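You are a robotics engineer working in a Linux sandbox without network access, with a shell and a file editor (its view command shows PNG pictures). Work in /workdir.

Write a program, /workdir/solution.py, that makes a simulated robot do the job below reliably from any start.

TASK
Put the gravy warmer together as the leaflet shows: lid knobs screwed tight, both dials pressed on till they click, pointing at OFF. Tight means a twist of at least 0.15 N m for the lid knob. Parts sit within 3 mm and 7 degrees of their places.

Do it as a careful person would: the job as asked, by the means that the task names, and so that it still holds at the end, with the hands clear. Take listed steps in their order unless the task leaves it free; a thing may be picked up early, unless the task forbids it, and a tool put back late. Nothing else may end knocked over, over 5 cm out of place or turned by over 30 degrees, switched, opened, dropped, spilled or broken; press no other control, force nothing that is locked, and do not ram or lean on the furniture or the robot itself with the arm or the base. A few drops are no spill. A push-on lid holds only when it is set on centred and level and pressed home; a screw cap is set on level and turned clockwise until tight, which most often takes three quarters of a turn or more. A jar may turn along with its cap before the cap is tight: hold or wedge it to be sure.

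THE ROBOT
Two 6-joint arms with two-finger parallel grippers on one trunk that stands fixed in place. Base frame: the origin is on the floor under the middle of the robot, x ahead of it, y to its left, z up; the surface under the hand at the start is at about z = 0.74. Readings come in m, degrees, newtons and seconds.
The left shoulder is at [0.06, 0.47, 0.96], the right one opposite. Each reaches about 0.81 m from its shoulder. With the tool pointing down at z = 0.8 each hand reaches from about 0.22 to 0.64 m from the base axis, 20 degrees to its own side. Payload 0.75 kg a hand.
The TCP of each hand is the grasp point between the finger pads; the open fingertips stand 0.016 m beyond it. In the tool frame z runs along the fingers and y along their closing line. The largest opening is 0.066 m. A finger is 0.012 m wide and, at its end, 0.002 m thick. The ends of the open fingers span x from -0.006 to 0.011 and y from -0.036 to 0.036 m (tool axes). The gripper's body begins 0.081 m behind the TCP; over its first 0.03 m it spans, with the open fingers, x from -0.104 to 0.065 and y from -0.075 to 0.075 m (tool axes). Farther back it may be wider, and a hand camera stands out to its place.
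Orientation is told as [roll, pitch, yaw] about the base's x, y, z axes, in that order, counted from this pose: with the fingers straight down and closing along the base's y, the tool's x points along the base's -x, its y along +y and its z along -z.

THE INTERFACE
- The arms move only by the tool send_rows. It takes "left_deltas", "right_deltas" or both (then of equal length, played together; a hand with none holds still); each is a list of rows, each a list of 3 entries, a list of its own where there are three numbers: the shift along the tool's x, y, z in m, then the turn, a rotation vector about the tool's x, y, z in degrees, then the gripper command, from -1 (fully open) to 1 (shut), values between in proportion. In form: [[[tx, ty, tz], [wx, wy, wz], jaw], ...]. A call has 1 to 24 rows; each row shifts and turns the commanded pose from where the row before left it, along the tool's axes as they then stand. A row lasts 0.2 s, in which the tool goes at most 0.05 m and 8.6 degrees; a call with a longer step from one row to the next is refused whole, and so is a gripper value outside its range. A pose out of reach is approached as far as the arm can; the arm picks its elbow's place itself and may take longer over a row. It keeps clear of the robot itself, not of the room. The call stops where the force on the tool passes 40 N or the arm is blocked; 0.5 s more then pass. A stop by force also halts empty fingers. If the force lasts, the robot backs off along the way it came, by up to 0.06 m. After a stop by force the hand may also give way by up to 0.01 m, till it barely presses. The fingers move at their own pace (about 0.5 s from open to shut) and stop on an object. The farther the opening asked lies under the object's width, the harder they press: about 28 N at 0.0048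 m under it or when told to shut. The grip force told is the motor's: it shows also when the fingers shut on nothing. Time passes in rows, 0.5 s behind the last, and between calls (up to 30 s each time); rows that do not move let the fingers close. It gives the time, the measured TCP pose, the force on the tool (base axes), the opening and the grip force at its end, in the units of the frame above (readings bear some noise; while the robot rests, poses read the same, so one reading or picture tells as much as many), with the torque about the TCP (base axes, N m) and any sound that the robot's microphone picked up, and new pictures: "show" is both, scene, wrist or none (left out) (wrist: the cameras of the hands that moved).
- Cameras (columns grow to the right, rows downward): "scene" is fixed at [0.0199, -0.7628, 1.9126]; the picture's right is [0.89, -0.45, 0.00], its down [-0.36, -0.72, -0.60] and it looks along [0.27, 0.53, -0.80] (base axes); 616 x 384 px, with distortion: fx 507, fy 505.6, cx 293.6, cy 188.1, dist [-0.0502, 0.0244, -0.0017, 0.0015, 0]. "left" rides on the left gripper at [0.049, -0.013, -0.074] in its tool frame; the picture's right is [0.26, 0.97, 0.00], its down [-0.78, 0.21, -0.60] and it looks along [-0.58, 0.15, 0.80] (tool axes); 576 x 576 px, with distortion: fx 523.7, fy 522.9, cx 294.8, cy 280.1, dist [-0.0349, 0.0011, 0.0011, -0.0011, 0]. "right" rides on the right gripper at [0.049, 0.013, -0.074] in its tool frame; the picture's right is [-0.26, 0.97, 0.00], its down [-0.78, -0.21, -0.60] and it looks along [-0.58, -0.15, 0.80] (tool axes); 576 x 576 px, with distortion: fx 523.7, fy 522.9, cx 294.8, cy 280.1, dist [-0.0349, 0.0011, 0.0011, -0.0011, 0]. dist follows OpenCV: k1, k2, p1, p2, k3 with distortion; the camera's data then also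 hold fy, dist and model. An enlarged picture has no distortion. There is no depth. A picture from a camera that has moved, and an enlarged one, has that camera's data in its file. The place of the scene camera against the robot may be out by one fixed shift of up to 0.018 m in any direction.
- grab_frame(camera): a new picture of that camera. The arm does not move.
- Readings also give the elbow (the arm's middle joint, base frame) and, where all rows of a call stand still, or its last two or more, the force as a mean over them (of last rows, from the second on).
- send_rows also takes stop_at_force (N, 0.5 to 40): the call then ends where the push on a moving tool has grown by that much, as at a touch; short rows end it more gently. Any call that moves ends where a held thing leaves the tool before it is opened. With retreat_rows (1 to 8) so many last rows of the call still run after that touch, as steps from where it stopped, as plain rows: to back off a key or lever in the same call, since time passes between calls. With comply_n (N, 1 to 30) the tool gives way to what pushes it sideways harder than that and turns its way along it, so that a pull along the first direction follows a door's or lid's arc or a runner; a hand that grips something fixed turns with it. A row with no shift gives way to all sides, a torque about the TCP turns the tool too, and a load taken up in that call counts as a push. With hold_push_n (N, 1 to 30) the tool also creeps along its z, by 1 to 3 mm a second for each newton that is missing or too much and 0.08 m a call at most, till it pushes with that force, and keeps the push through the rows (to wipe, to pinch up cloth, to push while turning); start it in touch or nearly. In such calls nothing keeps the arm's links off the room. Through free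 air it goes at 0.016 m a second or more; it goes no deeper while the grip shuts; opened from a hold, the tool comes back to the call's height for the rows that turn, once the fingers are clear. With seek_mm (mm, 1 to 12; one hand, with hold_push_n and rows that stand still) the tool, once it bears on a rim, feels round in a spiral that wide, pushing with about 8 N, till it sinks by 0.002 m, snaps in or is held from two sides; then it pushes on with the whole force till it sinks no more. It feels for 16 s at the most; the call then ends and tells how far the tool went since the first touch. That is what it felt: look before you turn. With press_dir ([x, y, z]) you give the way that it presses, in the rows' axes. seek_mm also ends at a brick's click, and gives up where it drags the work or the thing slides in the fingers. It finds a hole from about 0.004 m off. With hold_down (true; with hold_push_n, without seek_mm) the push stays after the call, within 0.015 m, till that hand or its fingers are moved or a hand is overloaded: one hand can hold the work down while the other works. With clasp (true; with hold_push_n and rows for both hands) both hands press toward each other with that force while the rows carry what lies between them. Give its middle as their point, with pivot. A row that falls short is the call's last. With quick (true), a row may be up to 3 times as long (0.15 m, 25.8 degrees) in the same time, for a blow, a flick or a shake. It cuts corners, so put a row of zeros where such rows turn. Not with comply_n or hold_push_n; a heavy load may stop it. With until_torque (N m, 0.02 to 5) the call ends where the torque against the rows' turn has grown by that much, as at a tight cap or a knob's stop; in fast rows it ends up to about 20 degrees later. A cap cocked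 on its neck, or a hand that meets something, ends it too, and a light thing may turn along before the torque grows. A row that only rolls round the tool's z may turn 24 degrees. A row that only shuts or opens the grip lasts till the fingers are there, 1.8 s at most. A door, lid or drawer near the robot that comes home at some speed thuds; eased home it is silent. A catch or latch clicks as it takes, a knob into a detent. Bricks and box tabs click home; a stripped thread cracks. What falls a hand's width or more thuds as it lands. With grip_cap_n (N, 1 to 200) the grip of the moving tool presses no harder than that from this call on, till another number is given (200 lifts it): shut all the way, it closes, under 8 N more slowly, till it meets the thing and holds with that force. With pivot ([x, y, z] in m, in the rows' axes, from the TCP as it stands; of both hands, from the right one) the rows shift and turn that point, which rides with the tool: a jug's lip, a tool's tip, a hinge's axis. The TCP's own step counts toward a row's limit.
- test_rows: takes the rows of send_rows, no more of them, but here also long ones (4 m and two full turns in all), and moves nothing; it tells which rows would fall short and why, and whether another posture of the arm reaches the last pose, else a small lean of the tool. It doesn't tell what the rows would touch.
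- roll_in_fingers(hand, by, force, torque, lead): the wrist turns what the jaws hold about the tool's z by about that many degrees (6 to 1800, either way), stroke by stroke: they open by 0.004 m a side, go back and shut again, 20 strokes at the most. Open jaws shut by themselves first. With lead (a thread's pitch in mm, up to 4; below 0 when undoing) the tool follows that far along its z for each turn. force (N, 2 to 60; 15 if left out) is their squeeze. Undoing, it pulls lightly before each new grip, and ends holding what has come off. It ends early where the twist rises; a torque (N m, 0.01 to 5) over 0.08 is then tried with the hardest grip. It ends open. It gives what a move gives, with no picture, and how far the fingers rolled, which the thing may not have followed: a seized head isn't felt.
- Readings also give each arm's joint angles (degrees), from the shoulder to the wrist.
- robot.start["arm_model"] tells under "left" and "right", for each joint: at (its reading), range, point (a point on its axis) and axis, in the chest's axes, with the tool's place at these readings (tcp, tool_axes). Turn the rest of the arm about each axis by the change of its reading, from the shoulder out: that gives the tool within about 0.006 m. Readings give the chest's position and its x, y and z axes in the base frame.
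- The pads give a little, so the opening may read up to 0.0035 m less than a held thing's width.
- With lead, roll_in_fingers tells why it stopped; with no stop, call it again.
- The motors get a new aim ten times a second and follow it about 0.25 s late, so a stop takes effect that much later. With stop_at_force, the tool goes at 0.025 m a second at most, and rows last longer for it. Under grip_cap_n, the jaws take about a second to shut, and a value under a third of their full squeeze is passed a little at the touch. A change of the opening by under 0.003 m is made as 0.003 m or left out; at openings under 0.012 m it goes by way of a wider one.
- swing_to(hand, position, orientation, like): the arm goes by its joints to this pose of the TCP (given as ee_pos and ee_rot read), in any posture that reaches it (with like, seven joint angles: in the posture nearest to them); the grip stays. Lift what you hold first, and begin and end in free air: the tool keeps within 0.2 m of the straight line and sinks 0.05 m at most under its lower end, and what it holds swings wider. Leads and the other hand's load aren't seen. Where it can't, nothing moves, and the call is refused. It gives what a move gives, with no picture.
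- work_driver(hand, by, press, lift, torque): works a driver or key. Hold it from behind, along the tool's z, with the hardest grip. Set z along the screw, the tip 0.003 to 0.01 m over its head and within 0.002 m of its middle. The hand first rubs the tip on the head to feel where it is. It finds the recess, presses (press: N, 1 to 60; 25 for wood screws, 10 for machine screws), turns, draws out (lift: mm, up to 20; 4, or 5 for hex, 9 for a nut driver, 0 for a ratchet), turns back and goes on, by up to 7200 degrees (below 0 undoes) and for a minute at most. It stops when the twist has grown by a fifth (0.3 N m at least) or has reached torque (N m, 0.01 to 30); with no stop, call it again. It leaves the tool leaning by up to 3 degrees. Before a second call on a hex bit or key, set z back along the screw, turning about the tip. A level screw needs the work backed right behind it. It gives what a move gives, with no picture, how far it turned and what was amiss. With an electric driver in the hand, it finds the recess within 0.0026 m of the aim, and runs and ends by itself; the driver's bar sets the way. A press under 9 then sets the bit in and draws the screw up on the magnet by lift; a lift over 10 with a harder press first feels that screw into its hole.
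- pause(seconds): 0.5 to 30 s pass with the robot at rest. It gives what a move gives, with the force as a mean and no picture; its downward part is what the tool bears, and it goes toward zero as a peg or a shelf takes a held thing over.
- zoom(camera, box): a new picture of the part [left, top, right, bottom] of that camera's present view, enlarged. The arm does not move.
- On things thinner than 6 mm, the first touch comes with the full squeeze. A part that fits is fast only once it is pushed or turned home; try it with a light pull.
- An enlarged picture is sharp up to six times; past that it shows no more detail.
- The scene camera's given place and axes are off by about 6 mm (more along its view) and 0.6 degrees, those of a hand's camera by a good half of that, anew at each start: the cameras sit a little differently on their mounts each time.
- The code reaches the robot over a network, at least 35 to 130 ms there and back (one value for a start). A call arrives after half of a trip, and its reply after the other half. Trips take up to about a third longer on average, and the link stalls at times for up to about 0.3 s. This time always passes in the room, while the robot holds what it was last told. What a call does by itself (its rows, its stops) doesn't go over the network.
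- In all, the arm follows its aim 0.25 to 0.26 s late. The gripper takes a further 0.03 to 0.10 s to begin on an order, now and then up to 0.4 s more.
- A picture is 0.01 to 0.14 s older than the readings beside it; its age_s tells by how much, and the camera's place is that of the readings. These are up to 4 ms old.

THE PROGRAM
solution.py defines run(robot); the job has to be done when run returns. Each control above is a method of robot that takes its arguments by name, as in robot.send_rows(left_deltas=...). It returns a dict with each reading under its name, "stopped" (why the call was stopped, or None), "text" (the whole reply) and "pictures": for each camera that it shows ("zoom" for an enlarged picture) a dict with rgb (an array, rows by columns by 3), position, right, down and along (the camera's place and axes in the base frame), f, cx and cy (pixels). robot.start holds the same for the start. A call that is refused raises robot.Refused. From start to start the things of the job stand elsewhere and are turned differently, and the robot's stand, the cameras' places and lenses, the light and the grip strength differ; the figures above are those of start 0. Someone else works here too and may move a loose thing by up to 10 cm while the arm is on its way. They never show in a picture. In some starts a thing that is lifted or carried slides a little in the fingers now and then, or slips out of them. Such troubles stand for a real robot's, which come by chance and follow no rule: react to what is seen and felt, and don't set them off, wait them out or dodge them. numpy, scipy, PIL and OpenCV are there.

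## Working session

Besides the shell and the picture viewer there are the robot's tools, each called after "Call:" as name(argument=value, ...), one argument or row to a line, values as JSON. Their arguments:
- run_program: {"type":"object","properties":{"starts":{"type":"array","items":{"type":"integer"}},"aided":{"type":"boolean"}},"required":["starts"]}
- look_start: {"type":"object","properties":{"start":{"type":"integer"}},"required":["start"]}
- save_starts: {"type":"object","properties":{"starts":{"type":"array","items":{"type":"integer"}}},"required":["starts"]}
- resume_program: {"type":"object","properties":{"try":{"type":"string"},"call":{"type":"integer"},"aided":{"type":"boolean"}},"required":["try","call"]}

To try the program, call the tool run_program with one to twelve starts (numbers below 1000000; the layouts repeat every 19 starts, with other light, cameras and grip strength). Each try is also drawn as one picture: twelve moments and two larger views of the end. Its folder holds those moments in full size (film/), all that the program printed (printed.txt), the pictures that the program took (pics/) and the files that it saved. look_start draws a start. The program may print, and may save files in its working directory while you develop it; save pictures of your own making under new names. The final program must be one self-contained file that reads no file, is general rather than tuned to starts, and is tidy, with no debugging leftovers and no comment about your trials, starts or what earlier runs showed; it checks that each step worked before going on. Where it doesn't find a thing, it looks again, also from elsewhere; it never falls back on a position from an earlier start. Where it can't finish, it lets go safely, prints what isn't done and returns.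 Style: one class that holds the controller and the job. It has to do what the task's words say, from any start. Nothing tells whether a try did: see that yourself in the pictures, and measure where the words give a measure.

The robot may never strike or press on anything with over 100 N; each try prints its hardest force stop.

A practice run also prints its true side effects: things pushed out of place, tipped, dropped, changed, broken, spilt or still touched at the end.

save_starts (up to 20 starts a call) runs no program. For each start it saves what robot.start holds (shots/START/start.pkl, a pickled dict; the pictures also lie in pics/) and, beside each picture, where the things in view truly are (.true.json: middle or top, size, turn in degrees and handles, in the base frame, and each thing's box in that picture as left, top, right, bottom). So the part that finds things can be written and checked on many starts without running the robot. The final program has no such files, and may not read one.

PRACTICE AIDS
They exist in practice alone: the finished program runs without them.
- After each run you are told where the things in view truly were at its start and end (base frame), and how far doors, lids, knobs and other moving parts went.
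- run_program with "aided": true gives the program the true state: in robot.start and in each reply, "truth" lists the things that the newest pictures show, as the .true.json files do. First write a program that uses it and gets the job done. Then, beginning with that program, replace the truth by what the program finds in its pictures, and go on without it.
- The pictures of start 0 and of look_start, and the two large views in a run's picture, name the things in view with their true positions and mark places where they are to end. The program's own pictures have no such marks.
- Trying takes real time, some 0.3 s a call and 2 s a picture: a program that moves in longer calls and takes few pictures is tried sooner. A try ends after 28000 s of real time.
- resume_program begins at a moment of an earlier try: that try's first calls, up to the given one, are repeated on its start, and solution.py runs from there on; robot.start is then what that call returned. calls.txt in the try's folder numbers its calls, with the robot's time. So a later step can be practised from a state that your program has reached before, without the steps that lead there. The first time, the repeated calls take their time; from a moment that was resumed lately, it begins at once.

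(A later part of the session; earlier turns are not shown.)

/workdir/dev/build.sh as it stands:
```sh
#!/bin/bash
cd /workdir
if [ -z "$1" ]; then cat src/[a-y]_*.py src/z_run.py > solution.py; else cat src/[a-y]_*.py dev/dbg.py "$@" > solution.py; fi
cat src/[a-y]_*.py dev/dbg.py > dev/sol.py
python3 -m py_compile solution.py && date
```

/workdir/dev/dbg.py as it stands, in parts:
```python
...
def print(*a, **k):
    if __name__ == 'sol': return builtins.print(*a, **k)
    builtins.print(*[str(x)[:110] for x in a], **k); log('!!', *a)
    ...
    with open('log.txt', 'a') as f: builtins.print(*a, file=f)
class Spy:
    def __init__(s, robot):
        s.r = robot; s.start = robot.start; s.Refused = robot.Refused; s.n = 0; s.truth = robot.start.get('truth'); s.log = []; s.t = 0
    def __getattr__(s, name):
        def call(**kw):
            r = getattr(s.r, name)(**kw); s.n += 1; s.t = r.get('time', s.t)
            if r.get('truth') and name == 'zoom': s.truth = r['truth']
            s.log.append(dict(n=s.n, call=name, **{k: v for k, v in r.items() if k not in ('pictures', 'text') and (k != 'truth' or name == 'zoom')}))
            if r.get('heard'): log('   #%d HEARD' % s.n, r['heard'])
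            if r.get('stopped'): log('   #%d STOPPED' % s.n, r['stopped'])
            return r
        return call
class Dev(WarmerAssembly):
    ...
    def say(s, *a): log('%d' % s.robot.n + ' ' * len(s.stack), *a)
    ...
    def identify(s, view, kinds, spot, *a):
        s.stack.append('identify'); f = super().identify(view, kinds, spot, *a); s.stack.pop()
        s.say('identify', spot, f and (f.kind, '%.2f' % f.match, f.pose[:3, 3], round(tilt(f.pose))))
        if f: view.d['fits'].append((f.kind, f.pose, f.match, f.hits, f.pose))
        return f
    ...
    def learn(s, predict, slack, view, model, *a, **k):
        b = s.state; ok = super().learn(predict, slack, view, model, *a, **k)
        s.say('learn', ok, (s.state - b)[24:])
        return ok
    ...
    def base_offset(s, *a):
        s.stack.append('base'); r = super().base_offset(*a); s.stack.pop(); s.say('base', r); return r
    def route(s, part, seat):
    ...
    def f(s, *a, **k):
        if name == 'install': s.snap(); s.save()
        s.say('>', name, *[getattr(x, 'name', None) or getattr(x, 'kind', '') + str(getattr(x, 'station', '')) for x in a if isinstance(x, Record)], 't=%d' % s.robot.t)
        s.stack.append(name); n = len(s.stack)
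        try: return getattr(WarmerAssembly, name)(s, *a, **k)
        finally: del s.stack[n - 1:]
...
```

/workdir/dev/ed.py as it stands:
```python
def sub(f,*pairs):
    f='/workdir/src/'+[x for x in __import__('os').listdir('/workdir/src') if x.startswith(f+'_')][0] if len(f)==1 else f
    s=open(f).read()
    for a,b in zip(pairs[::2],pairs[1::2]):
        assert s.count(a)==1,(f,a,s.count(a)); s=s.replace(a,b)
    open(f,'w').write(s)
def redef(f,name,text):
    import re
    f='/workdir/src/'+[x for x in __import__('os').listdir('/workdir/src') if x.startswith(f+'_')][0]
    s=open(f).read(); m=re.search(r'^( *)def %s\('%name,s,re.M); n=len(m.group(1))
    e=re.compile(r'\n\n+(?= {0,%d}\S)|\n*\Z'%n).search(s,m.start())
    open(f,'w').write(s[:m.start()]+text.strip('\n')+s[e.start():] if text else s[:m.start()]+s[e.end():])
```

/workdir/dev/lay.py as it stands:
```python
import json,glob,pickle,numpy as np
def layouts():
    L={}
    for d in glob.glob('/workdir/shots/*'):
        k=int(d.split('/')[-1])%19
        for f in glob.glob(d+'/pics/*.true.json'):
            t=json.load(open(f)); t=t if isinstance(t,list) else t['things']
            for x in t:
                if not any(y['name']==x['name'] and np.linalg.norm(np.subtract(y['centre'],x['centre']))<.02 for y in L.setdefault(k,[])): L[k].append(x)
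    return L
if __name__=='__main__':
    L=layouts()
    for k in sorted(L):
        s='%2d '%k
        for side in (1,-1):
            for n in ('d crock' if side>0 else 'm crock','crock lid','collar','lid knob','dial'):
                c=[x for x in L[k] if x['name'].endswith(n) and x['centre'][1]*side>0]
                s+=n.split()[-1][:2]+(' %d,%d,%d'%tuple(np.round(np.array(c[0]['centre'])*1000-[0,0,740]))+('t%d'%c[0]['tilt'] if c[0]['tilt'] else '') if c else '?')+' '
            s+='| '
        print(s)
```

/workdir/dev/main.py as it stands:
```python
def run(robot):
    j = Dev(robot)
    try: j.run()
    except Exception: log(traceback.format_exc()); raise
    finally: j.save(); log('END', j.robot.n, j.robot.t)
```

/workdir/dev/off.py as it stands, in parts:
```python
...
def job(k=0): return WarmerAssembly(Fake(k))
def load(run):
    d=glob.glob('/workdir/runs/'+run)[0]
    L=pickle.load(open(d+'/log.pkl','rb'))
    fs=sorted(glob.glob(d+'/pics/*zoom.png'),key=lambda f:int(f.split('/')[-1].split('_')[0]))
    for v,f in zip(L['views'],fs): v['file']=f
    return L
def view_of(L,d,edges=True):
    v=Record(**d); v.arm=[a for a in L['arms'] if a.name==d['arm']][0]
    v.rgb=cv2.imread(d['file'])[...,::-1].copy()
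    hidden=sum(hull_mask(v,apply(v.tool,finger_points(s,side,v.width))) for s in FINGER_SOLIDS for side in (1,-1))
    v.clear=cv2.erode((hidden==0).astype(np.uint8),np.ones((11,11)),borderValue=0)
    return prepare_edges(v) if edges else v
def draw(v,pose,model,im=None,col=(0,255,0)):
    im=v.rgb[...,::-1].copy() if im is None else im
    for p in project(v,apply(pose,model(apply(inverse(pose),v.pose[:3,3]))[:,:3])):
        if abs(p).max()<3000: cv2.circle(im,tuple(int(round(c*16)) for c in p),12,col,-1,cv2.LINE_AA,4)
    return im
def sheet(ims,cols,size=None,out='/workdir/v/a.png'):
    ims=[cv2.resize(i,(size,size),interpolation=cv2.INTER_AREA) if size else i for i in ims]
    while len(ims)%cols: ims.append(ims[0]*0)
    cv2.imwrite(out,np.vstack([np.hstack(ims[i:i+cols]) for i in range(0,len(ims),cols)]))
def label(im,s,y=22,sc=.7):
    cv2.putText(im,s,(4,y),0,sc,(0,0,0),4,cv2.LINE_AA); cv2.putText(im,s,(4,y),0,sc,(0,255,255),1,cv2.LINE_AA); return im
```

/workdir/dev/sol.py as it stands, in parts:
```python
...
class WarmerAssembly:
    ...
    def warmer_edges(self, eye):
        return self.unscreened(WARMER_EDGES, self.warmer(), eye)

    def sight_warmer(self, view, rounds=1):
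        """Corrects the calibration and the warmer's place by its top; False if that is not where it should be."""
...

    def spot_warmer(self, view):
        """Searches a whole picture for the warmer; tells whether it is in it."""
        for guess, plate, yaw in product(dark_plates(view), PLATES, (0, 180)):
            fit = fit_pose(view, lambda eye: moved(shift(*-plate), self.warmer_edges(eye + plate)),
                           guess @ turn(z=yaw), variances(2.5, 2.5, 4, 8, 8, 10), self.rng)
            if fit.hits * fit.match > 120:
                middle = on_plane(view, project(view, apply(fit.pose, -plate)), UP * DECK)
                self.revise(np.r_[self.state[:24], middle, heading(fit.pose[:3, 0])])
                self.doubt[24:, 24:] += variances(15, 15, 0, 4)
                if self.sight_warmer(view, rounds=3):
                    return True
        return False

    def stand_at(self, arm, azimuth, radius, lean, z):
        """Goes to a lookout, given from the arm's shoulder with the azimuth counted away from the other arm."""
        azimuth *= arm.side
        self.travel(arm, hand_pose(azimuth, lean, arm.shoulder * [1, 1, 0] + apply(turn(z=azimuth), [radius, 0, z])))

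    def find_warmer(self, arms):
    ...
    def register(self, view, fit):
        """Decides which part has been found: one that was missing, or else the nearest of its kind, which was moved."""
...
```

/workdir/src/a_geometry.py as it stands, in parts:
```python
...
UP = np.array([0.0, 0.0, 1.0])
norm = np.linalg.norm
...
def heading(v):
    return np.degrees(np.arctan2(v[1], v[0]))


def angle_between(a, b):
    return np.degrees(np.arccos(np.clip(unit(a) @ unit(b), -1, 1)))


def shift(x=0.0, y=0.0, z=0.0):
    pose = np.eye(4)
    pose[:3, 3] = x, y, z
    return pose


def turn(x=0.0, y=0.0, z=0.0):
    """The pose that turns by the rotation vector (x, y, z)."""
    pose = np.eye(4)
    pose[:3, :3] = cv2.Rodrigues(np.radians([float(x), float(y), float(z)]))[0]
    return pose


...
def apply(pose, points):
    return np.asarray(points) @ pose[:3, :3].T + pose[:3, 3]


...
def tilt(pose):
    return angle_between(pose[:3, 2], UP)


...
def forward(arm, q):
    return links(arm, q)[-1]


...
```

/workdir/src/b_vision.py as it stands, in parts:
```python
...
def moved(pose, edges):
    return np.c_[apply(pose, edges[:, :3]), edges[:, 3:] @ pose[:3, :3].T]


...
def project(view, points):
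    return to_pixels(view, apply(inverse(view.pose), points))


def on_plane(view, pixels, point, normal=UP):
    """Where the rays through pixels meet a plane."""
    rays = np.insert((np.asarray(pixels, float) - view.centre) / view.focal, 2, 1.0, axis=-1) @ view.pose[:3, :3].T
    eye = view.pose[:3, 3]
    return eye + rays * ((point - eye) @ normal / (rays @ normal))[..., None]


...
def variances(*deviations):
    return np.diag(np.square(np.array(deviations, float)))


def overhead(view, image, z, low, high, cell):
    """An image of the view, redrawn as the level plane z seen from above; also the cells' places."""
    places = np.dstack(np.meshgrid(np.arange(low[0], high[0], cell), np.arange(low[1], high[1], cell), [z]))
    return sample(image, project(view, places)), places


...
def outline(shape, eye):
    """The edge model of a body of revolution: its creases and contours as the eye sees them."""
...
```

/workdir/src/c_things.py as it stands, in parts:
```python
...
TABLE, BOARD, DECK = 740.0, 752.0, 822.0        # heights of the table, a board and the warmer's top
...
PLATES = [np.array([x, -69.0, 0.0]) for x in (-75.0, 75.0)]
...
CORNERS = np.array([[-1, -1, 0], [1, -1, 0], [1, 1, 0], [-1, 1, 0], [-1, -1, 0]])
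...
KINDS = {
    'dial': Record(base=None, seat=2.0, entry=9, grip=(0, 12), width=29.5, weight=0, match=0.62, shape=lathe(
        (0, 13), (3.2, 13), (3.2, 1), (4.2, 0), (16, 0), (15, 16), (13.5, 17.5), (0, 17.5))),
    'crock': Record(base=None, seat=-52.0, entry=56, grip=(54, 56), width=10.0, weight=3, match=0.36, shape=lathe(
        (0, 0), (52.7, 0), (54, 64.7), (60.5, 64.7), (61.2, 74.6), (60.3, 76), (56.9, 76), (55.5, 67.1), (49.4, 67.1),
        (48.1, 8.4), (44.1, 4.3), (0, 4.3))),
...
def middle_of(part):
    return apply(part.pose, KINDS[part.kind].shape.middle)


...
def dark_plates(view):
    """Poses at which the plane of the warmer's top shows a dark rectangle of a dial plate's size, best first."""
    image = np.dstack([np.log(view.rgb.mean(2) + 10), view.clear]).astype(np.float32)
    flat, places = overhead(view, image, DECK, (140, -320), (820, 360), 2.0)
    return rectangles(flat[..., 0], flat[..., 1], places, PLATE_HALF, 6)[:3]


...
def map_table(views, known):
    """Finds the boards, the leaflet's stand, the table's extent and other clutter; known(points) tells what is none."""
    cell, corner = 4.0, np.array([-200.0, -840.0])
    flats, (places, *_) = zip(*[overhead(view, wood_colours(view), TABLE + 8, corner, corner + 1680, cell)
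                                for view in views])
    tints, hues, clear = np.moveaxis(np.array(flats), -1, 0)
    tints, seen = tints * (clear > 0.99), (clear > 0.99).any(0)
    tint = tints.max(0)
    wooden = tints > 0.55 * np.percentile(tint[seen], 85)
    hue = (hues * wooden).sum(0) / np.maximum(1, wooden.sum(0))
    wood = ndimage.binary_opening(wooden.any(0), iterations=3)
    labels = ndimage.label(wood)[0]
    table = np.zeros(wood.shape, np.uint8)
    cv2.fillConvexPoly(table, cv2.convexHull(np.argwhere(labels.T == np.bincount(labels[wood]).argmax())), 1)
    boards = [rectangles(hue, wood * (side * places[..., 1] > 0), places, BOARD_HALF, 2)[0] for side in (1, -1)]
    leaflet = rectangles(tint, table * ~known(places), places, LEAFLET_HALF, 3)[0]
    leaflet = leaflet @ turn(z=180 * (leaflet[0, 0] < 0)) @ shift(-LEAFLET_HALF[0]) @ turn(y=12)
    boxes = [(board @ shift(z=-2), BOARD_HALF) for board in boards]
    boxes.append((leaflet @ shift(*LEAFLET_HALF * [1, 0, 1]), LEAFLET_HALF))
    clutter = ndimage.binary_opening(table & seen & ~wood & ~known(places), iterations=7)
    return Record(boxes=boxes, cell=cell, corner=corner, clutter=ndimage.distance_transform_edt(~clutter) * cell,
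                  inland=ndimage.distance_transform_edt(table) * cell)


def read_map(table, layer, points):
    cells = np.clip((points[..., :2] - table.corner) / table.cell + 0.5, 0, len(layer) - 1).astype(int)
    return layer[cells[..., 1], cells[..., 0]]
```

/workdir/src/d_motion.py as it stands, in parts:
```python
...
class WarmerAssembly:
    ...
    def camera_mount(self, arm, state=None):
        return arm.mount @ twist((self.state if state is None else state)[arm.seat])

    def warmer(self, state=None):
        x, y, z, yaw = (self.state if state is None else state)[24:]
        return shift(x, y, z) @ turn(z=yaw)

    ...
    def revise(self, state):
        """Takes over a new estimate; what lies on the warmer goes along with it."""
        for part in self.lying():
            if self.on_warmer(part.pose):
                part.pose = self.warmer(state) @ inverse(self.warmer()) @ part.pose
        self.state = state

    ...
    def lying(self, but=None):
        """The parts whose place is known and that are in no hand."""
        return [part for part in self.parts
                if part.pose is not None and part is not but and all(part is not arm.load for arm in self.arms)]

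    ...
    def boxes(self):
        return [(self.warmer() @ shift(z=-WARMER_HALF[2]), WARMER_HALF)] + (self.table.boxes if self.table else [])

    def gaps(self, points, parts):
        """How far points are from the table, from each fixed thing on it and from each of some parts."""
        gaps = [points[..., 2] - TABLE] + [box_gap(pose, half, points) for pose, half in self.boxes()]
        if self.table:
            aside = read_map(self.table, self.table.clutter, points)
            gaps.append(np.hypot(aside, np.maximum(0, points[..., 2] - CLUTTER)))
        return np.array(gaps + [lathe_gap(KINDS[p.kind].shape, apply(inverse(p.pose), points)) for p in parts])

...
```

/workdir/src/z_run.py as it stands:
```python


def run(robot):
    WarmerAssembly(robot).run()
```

```bash
cd /workdir && cat > dev/s2.py <<'E'
from off import *
import time
def prep(run):
    L=load(run); j=job(0); j.state=L['state'].copy(); j.doubt=L['doubt'].copy()
    for a,b in zip(j.arms,L['arms']): a.mount=b.mount; a.shoulder=b.shoulder
    L['arms']=j.arms
    return L,j
def cam(j,v): v.pose=forward(v.arm,v.q+j.state[v.arm.offsets])@j.camera_mount(v.arm); return v
if __name__=='__main__':
  for k in (57,59,60,61,63,64,65,66,67,70,74,75):
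    try: L,j=prep('015_start%d'%k)
    except Exception as e: print(k,e); continue
    W=[t for t in L['truth0'] if t['name']=='gravy warmer'][0]
    s='%d %s %s:'%(k,W['centre'][:2],W['yaw'])
    for d in L['views']:
        if d['tag']=='first':
            j.state=L['state'].copy(); j.doubt=job(0).doubt
            for a in j.arms: j.state[a.offsets]=0; j.doubt[a.seat,a.seat]=L['doubt'][a.seat,a.seat]
            j.state[24:]=0,0,DECK,0
            v=cam(j,view_of(L,d)); t=time.time(); ok=j.spot_warmer(v)
            s+=' %s %.1fs'%(j.state[[24,25,27]].round() if ok else '-',time.time()-t)
    print(s)
E
cd dev && python3 s2.py
```

```text
57 [0.463, -0.012] -16.0: - 1.1s [458. -13. -15.] 0.6s [462. -12. -14.] 0.7s - 1.1s [469. -18. -17.] 0.6s [ 432. -143.  163.] 0.5s
59 [0.524, 0.02] -172.0: [ 541.   28. -168.] 0.8s [ 533.   33. -167.] 0.8s [ 534.   30. -168.] 0.6s - 0.9s [ 465.   98. -170.] 0.8s - 0.9s
60 [0.466, 0.044] 155.0: [471.  38. 157.] 0.8s [467.  51. 156.] 0.7s [467.  52. 156.] 0.6s - 1.0s [463.  48. 157.] 0.4s [459.  48. 157.] 0.4s
61 [0.409, 0.07] -113.0: - 0.8s [288. 122.  69.] 0.7s [288. 120.  69.] 0.6s - 0.7s [297. 121.  64.] 0.5s - 0.9s
63 [0.523, -0.066] 13.0: - 0.8s [523. -70.  15.] 0.4s [530. -71.  16.] 0.4s [ 558. -209. -170.] 0.5s [529. -73.   8.] 0.5s [532. -75.   9.] 0.6s
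64 [0.463, 0.108] -13.0: - 0.7s [468. 110. -12.] 0.6s [438. -22. 167.] 0.4s - 0.7s [441. 122. -11.] 0.6s [450. 130. -13.] 0.7s
65 [0.543, -0.051] -89.0: - 1.1s [410. -53.  92.] 0.6s [551. -52. -88.] 0.6s [543. -51. -89.] 0.8s [539. -48. -88.] 0.7s [402. -51.  91.] 0.6s
66 [0.446, 0.126] 169.0: [452. 125. 171.] 0.5s [300. 152. 171.] 0.4s [449. 129. 171.] 0.4s - 0.8s [280. 151. 174.] 0.4s - 1.0s
67 [0.426, -0.04] -94.0: - 1.2s [287. -33.  86.] 0.4s - 0.6s - 0.6s [423. -36. -95.] 0.4s [ 417. -186.  -94.] 0.5s
70 [0.443, 0.02] -89.0: - 1.1s [312.  25.  91.] 0.5s [446.  27. -89.] 0.6s - 1.0s [437.  25. -85.] 0.6s [429.  22. -85.] 0.8s
74 [0.53, -0.003] -93.0: - 0.7s [521. -14. -94.] 0.5s [392.  -5.  86.] 0.4s - 0.7s [530.   4. -92.] 0.4s [388.   6.  89.] 0.4s
75 [0.483, 0.015] -172.0: [ 482.    9. -172.] 0.5s [ 483.   14. -172.] 0.7s [ 482.    8. -171.] 0.6s - 1.0s [ 481.   16. -172.] 0.6s [ 482.   15. -172.] 0.4s
```

```bash
cd /workdir/dev && python3 - <<'E'
from ed import *
redef('e','spot_warmer','''
    def spot_warmer(self, view):
        """Searches a whole picture for the warmer; tells whether it shows there beyond doubt."""
        for guess in dark_plates(view):
            fits = []
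            for plate, pose in product(PLATES, (guess, guess @ turn(z=180))):
                if not self.table or angle_between(pose[:3, 0], self.warmer()[:3, 0]) <= 90:
                    fit = fit_pose(view, lambda eye: moved(shift(*-plate), self.warmer_edges(eye + plate)), pose,
                                   variances(2.5, 2.5, 4, 8, 8, 10), self.rng, rounds=2)
                    fits.append((fit, apply(fit.pose, -plate)))
            (best, middle), (second, _) = sorted(fits, key=lambda item: -item[0].hits)[:2]
            if best.match > 0.6 and best.hits > max(120, second.hits + 35):
                middle = on_plane(view, project(view, middle), UP * DECK)
                self.revise(np.r_[self.state[:24], middle, heading(best.pose[:3, 0])])
                self.doubt[24:, 24:] += variances(15, 15, 0, 4)
                return self.sight_warmer(view, rounds=3)
        return False
''')
sub('dev/dbg.py'.replace('dev/',''),"s.say('learn', ok, (s.state - b)[24:])","s.say('learn', ok, '%.2f/%d' % (LAST[0].match, LAST[0].count), (s.state - b)[24:])",
"class Spy:","""LAST = [None]; _fit_pose = fit_pose
def fit_pose(*a, **k):
    LAST[0] = _fit_pose(*a, **k); return LAST[0]
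class Spy:""","s.say('base', r)","s.say('base', r, '%.2f/%d' % (LAST[0].match, LAST[0].count))")
E
./build.sh dev/main.py; sed -i "s/s+=' %s %.1fs'%(j.state\[\[24,25,27\]\].round() if ok else '-',time.time()-t)/s+=' %s %.2f'%(j.state[[24,25,27]].round() if ok else '-',LAST[0].match)/" s2.py; python3 s2.py
```

```text
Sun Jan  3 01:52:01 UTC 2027
57 [0.463, -0.012] -16.0: - 0.27 [458. -13. -15.] 0.85 [462. -12. -14.] 0.80 - 0.37 - 0.47 [468. -13. -17.] 0.84
59 [0.524, 0.02] -172.0: - 0.44 - 0.82 [ 533.   28. -168.] 0.83 - 0.22 [ 465.   98. -170.] 0.82 - 0.18
60 [0.466, 0.044] 155.0: - 0.61 [467.  51. 156.] 0.73 [466.  52. 156.] 0.74 - 0.20 [462.  48. 157.] 0.86 - 0.55
61 [0.409, 0.07] -113.0: - 0.16 [ 414.   76. -111.] 0.84 [ 416.   72. -111.] 0.86 - 0.24 [ 423.   62. -116.] 0.85 - 0.35
63 [0.523, -0.066] 13.0: - 0.16 [523. -71.  15.] 0.76 [529. -71.  16.] 0.69 [535. -69.  10.] 0.86 - 0.80 [532. -75.   9.] 0.81
64 [0.463, 0.108] -13.0: - 0.19 [468. 110. -12.] 0.91 [469. 109. -12.] 0.89 - 0.33 [441. 122. -11.] 0.86 - 0.26
65 [0.543, -0.051] -89.0: - 0.21 [553. -47. -87.] 0.78 [551. -52. -88.] 0.84 - 0.91 [539. -48. -88.] 0.84 [540. -49. -89.] 0.87
66 [0.446, 0.126] 169.0: - 0.62 [447. 129. 171.] 0.82 [449. 129. 171.] 0.76 - 0.33 [431. 136. 174.] 0.86 - 0.28
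67 [0.426, -0.04] -94.0: - 0.28 [423. -42. -94.] 0.85 - 0.16 - 0.23 [423. -36. -95.] 0.92 [427. -36. -95.] 0.91
70 [0.443, 0.02] -89.0: - 0.14 [449.  27. -89.] 0.83 - 0.62 - 0.22 [437.  25. -85.] 0.81 - 0.41
74 [0.53, -0.003] -93.0: - 0.24 [521. -15. -94.] 0.77 [538. -20. -94.] 0.74 - 0.18 [529.   5. -92.] 0.81 [528.   4. -92.] 0.85
75 [0.483, 0.015] -172.0: - 0.38 - 0.78 [ 483.   12. -172.] 0.78 - 0.24 [ 481.   16. -172.] 0.88 [ 482.   15. -172.] 0.87
```

```bash
cd /workdir/dev && cat > s3.py <<'E'
from s2 import *
ims=[]
for k in map(int,sys.argv[1:]):
    L,j=prep('015_start%d'%k)
    T={}
    for t in L['truth0']+[t for r in L['log'] for t in r.get('truth') or []]: T[(t['name'],round(t['centre'][0],2),round(t['centre'][1],2))]=t
    views=[]
    for d in L['views']:
        if d['tag']=='survey': views.append(cam(j,view_of(L,d)))
        if d['tag'].startswith('zoom'):
            v=cam(j,view_of(L,d)); big=d['tag'].split()[1] in('lid','crock')
            spot=on_plane(v,np.array([288.,288]),UP*(780 if big else 757))
            if any(norm(spot-middle_of(p))<(60 if KINDS[p.kind].shape.radius>30 else 25) for p in j.lying()): continue
            t=time.time(); f=j.identify(v,('lid','crock') if big else ('dial','collar','knob'),spot,746)
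            if f: j.register(v,f)
            else: print('  none',d['n'],d['tag'],spot,'%.1fs'%(time.time()-t))
    for a in j.arms:
        w=[d for d in L['views'] if d['tag']=='warmer' and d['arm']==a.name]
        if w: views.append(cam(j,view_of(L,w[0])))
    if not views: continue
    s=''
    for p in j.parts:
        if p.pose is None: s+=' %s MISSING'%p.kind; continue
        t=min((t for t in T.values() if t['name'].endswith(p.kind)),key=lambda t:norm(np.array(t['centre'])*1000-middle_of(p)))
        s+=' %s%s %.0f/%.0f'%(p.kind[:2],(t['name'][0]+str(p.index)) if p.kind=='crock' else '',norm(np.array(t['centre'])*1000-middle_of(p)),tilt(p.pose)-t['tilt'])
    print(k,s)
    t=time.time(); j.table=map_table(views, lambda points: j.gaps(points, j.lying())[1:].min(0) < 35); print('  map %.1fs'%(time.time()-t))
    fl=[overhead(v,np.dstack([v.rgb,v.clear]).astype(np.float32),748,(0,-750),(1000,750),3.)[0] for v in views]
    im=(sum(f[...,:3]*f[...,3:] for f in fl)/np.maximum(1e-3,sum(f[...,3:] for f in fl))).astype(np.uint8)[...,::-1].copy()
    places=overhead(views[0],views[0].rgb,748,(0,-750),(1000,750),3.)[1]
    for layer,col in ((j.table.clutter,(0,0,255)),(j.table.inland,(255,255,0))):
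        m=(read_map(j.table,layer,places)>0).astype(np.uint8); im[cv2.morphologyEx(m,cv2.MORPH_GRADIENT,np.ones((2,2)))>0]=col
    for pose,half in j.boxes():
        c=apply(pose,CORNERS*half-[0,0,half[2]]); cv2.polylines(im,[((c[:,:2]-[0,-750])/3).astype(np.int32)],0,(0,255,0))
    for t in T.values():
        if t['name'].endswith(('board','leaflet','napkin')):
            c=apply(shift(*np.array(t['centre'])*1000)@turn(z=t['yaw']),CORNERS*np.array(t['size'])*500); cv2.polylines(im,[((c[:,:2]-[0,-750])/3).astype(np.int32)],0,(255,0,255))
    ims.append(label(im,str(k)))
    pickle.dump((j.state,j.parts,j.table,j.arms),open('/workdir/v/world%d.pkl'%k,'wb'))
sheet(ims,5)
E
python3 s3.py 57 59 60 61 63 64 65 70 74 75
```

```text
  none 81 zoom dial [ 464.7 -450.3  757. ] 5.2s
57  di 11/0 di 10/0 crr0 7/0 crc1 11/0 li 7/0 li 8/0 co 12/0 co 11/0 kn 11/0 kn 11/0
  map 2.8sTraceback (most recent call last):
  File "/workdir/dev/s3.py", line 37, in <module>
    c=apply(shift(*np.array(t['centre'])*1000)@turn(z=t['yaw']),CORNERS*np.array(t['size'])*500); cv2.polylines(im,[((c[:,:2]-[0,-750])/3).astype(np.int32)],0,(255,0,255))
                                                      ~^^^^^^^
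KeyError: 'yaw'
```

```bash
cd /workdir/dev && sed -i "s/turn(z=t\['yaw'\])/turn(z=t.get('yaw',0))/" s3.py && python3 s3.py 57 59 60 61 63 64 65 70 74 75
```

```text
  none 81 zoom dial [ 464.7 -450.3  757. ] 6.5s
57  di 11/0 di 10/0 crr0 7/0 crc1 11/0 li 7/0 li 8/0 co 12/0 co 11/0 kn 11/0 kn 11/0
  map 2.3sTraceback (most recent call last):
  File "/workdir/dev/s3.py", line 37, in <module>
    c=apply(shift(*np.array(t['centre'])*1000)@turn(z=t.get('yaw',0)),CORNERS*np.array(t['size'])*500); cv2.polylines(im,[((c[:,:2]-[0,-750])/3).astype(np.int32)],0,(255,0,255))
                                                                                       ~^^^^^^^^
KeyError: 'size'
```

View /workdir/v/a.png

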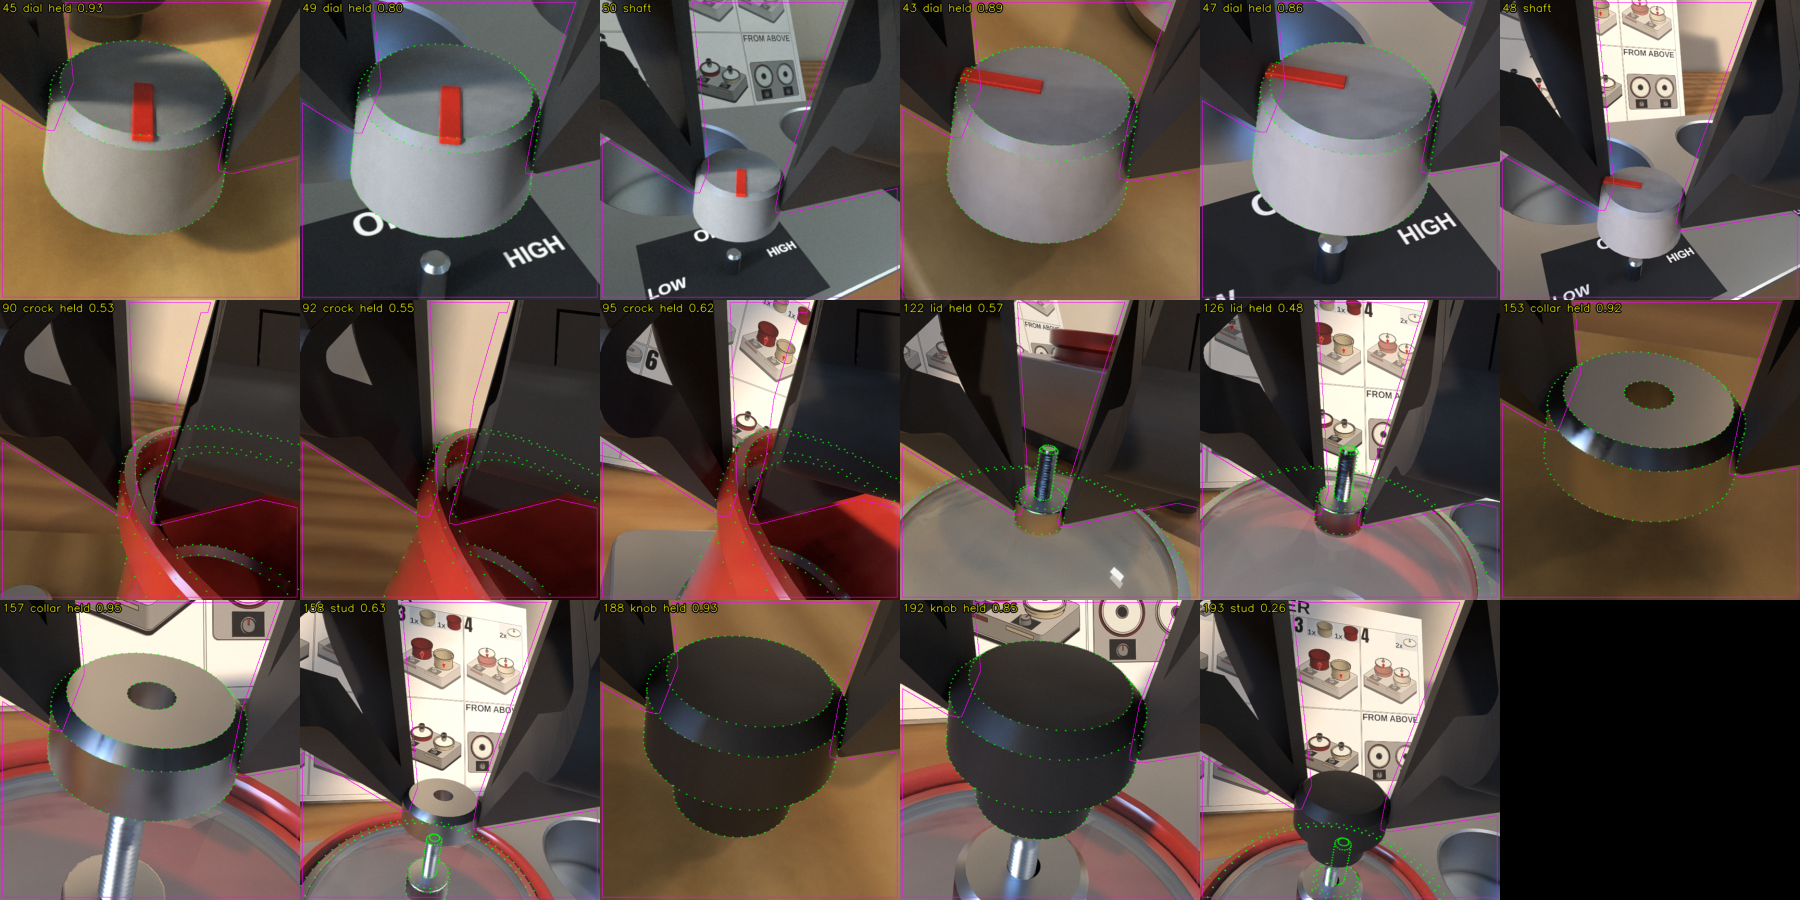

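```bash
cd /workdir/dev && sed -i "s/if t\['name'\].endswith(('board','leaflet','napkin')):/if t['name'].endswith(('board','leaflet','napkin')) and 'size' in t:/" s3.py && python3 s3.py 57 59 60 61 63 64 65 70 74 75; python3 -c "
from lay import *
L=layouts()
print([x for x in L[0] if x['name'].endswith(('board','leaflet','napkin'))])"
```

```text
  none 81 zoom dial [ 464.7 -450.3  757. ] 4.6s
57  di 11/0 di 10/0 crr0 7/0 crc1 11/0 li 7/0 li 8/0 co 12/0 co 11/0 kn 11/0 kn 11/0
  map 3.1s
  none 24 zoom crock [539.1 296.1 780. ] 1.4s
  none 65 zoom collar [ 597.5 -247.4  757. ] 5.4s
  none 72 zoom dial [ 474.1 -443.3  757. ] 6.4s
  none 85 zoom knob [ 568.3 -410.4  757. ] 6.4s
59  di 9/-0 di 17/-0 crr0 13/0 crc1 34/-2 li 13/0 li 29/3 co 13/0 co 21/2 kn 11/0 kn 16/2
  map 2.3s
  none 39 zoom crock [527.5 358.3 780. ] 1.6s
  none 44 zoom lid [324.  407.6 780. ] 1.5s
  none 64 zoom crock [ 492.  -235.7  780. ] 1.3s
  none 76 zoom knob [ 553.8 -454.3  757. ] 5.8s
60  di 2/0 di 3/0 crr0 5/0 crc1 4/0 li 2/-1 li 2/0 co 2/0 co 3/0 kn 4/0 kn 4/0
  map 2.9s
  none 35 zoom crock [596.1 328.3 780. ] 0.9s
61  di 5/-0 di 5/0 crr0 7/0 crc1 6/0 li 5/0 li 4/0 co 5/0 co 72/95 kn 5/0 kn 5/0
  map 3.3s
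  none 18 zoom crock [535.4 286.3 780. ] 1.4s
  none 57 zoom crock [ 547.7 -303.8  780. ] 1.0s
  none 72 zoom lid [ 532.7 -376.7  780. ] 1.4s
63  di 8/0 di 8/3 crr0 7/0 crc1 10/0 li 7/-0 li 9/0 co 9/0 co 11/0 kn 9/0 kn 10/0
  map 3.2s
  none 38 zoom dial [435.2 563.1 757. ] 5.4s
  none 41 zoom crock [531.5 448.  780. ] 1.3s
  none 64 zoom crock [ 512.6 -268.4  780. ] 1.4s
64  di 6/0 di 3/0 crr0 7/0 crc1 3/-0 li 4/0 li 3/0 co 7/0 co 6/0 kn 6/0 kn 3/0
  map 3.0s
  none 60 zoom collar [ 381.7 -478.2  757. ] 5.2s
  none 72 zoom collar [ 446.9 -524.6  757. ] 4.3s
65  di 14/-0 di 7/0 crr0 16/0 crc1 8/0 li 12/0 li 4/0 co 15/0 co 7/0 kn 14/0 kn 10/0
  map 2.8s
  none 78 zoom knob [ 477.2 -403.8  757. ] 4.4s
  none 83 zoom dial [ 289.7 -363.6  757. ] 5.5s
70  di 5/0 di 5/0 crr0 6/0 crc1 6/0 li 3/0 li 4/0 co 4/0 co 6/0 kn 6/0 kn 6/0
  map 2.6s
  none 81 zoom knob [ 471.  -441.6  757. ] 3.9s
74  di 2/0 di 6/-0 crr0 7/0 crc1 8/0 li 2/0 li 5/0 co 3/0 co 6/0 kn 2/0 kn 6/0
  map 3.1s
  none 24 zoom crock [515.5 282.6 780. ] 1.3s
  none 75 zoom collar [ 548.1 -463.   757. ] 6.2s
75  di 6/0 di 1/0 crr0 8/0 crc1 3/0 li 6/0 li 2/0 co 7/0 co 6/0 kn 7/0 kn 4/-0
  map 3.2s
[{'name': 'right crock board', 'centre': [0.48, -0.285, 0.746], 'size': [0.22, 0.3, 0.012], 'yaw': -90.0, 'tilt': 0, 'foot_top_z': [0.74, 0.752], 'box': [305, 223, 414, 301]}, {'name': 'left crock board', 'centre': [0.492, 0.339, 0.746], 'size': [0.22, 0.3, 0.012], 'yaw': -94.0, 'tilt': 0, 'foot_top_z': [0.74, 0.752], 'box': [236, 104, 325, 163]}]
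```

View /workdir/v/a.png

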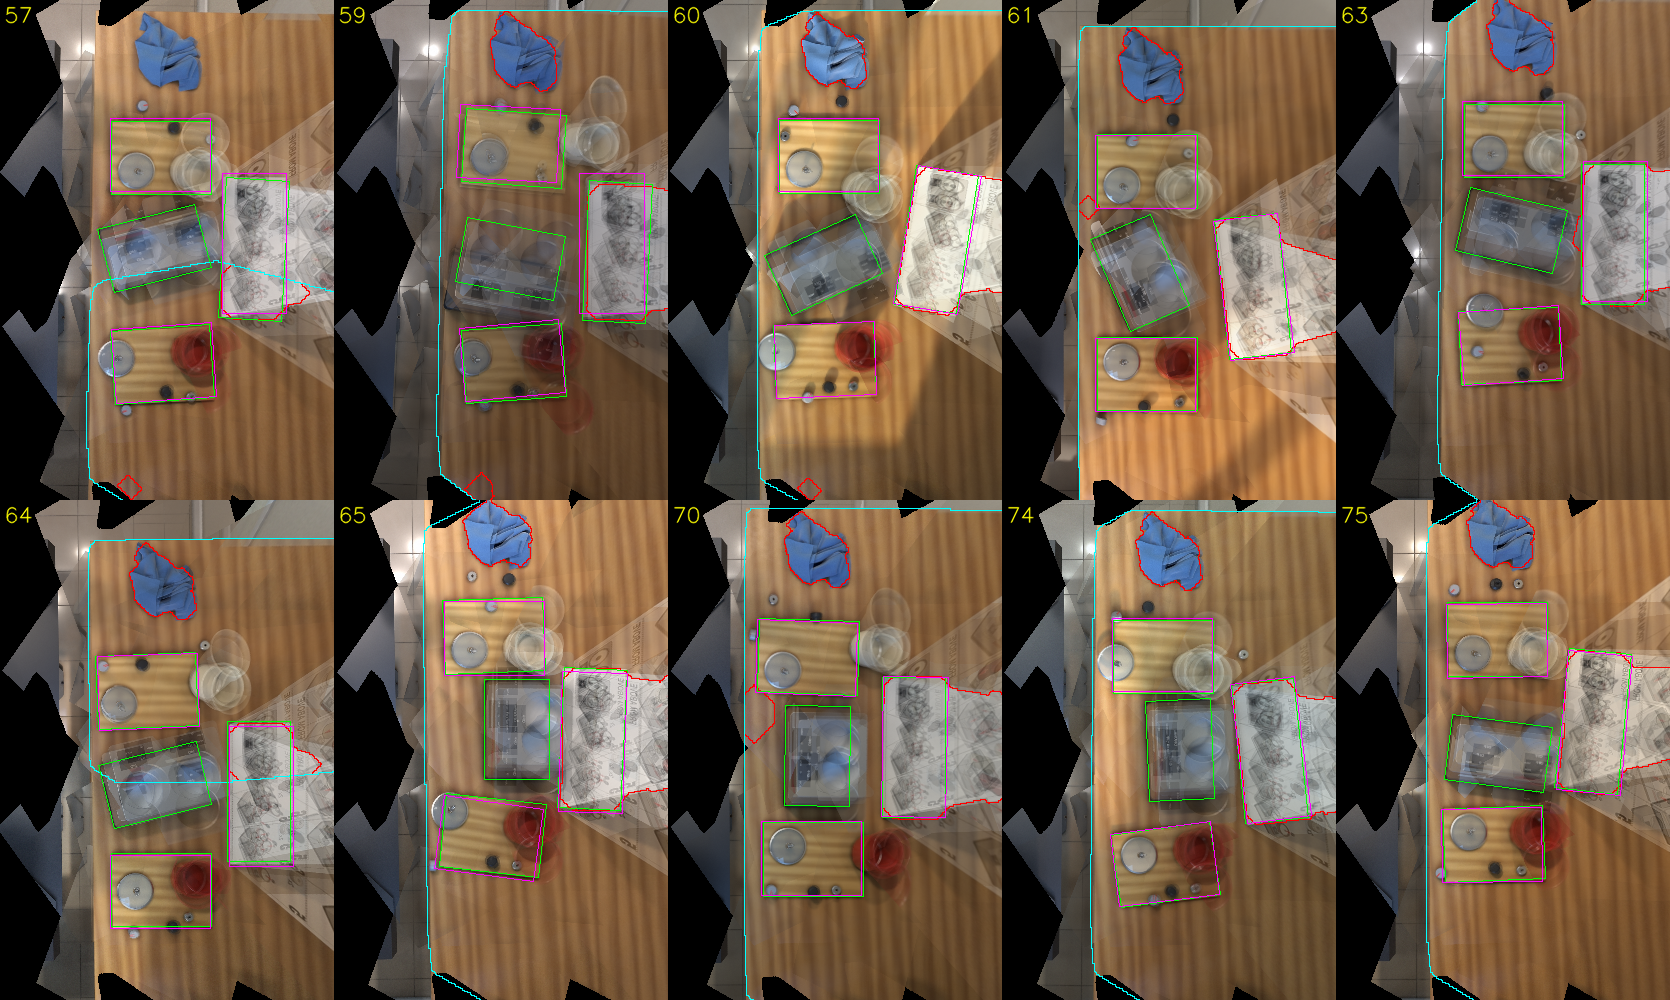

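```bash
cd /workdir/dev && python3 - <<'E'
from ed import *
sub('c',"""    labels = ndimage.label(wood)[0]
    table = np.zeros(wood.shape, np.uint8)
    cv2.fillConvexPoly(table, cv2.convexHull(np.argwhere(labels.T == np.bincount(labels[wood]).argmax())), 1)
""","""    labels = ndimage.label(wood)[0]
    areas, table = np.bincount(labels[wood]), np.zeros(wood.shape, np.uint8)
    cv2.fillConvexPoly(table, cv2.convexHull(np.argwhere(areas[labels.T] > areas.max() / 6)), 1)
""")
E
./build.sh dev/main.py
cat > s4.py <<'E'
from s2 import *
L,j=prep('015_start61'); ims=[]
for d in L['views']:
        if d['tag'].startswith('zoom'):
            v=cam(j,view_of(L,d)); big=d['tag'].split()[1] in('lid','crock')
            spot=on_plane(v,np.array([288.,288]),UP*(780 if big else 757))
            f=j.identify(v,('lid','crock') if big else ('dial','collar','knob'),spot,746)
            im=draw(v,f.pose,lambda e:outline(KINDS[f.kind].shape,e)) if f else v.rgb[...,::-1].copy()
            ims.append(label(im[::-1,::-1].copy(),'%d %s %.2f %d'%(d['n'],f.kind,f.match,f.count) if f else 'none',40,1.3))
sheet(ims,9,200)
E
python3 s4.py
```

```text
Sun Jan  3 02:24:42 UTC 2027
```

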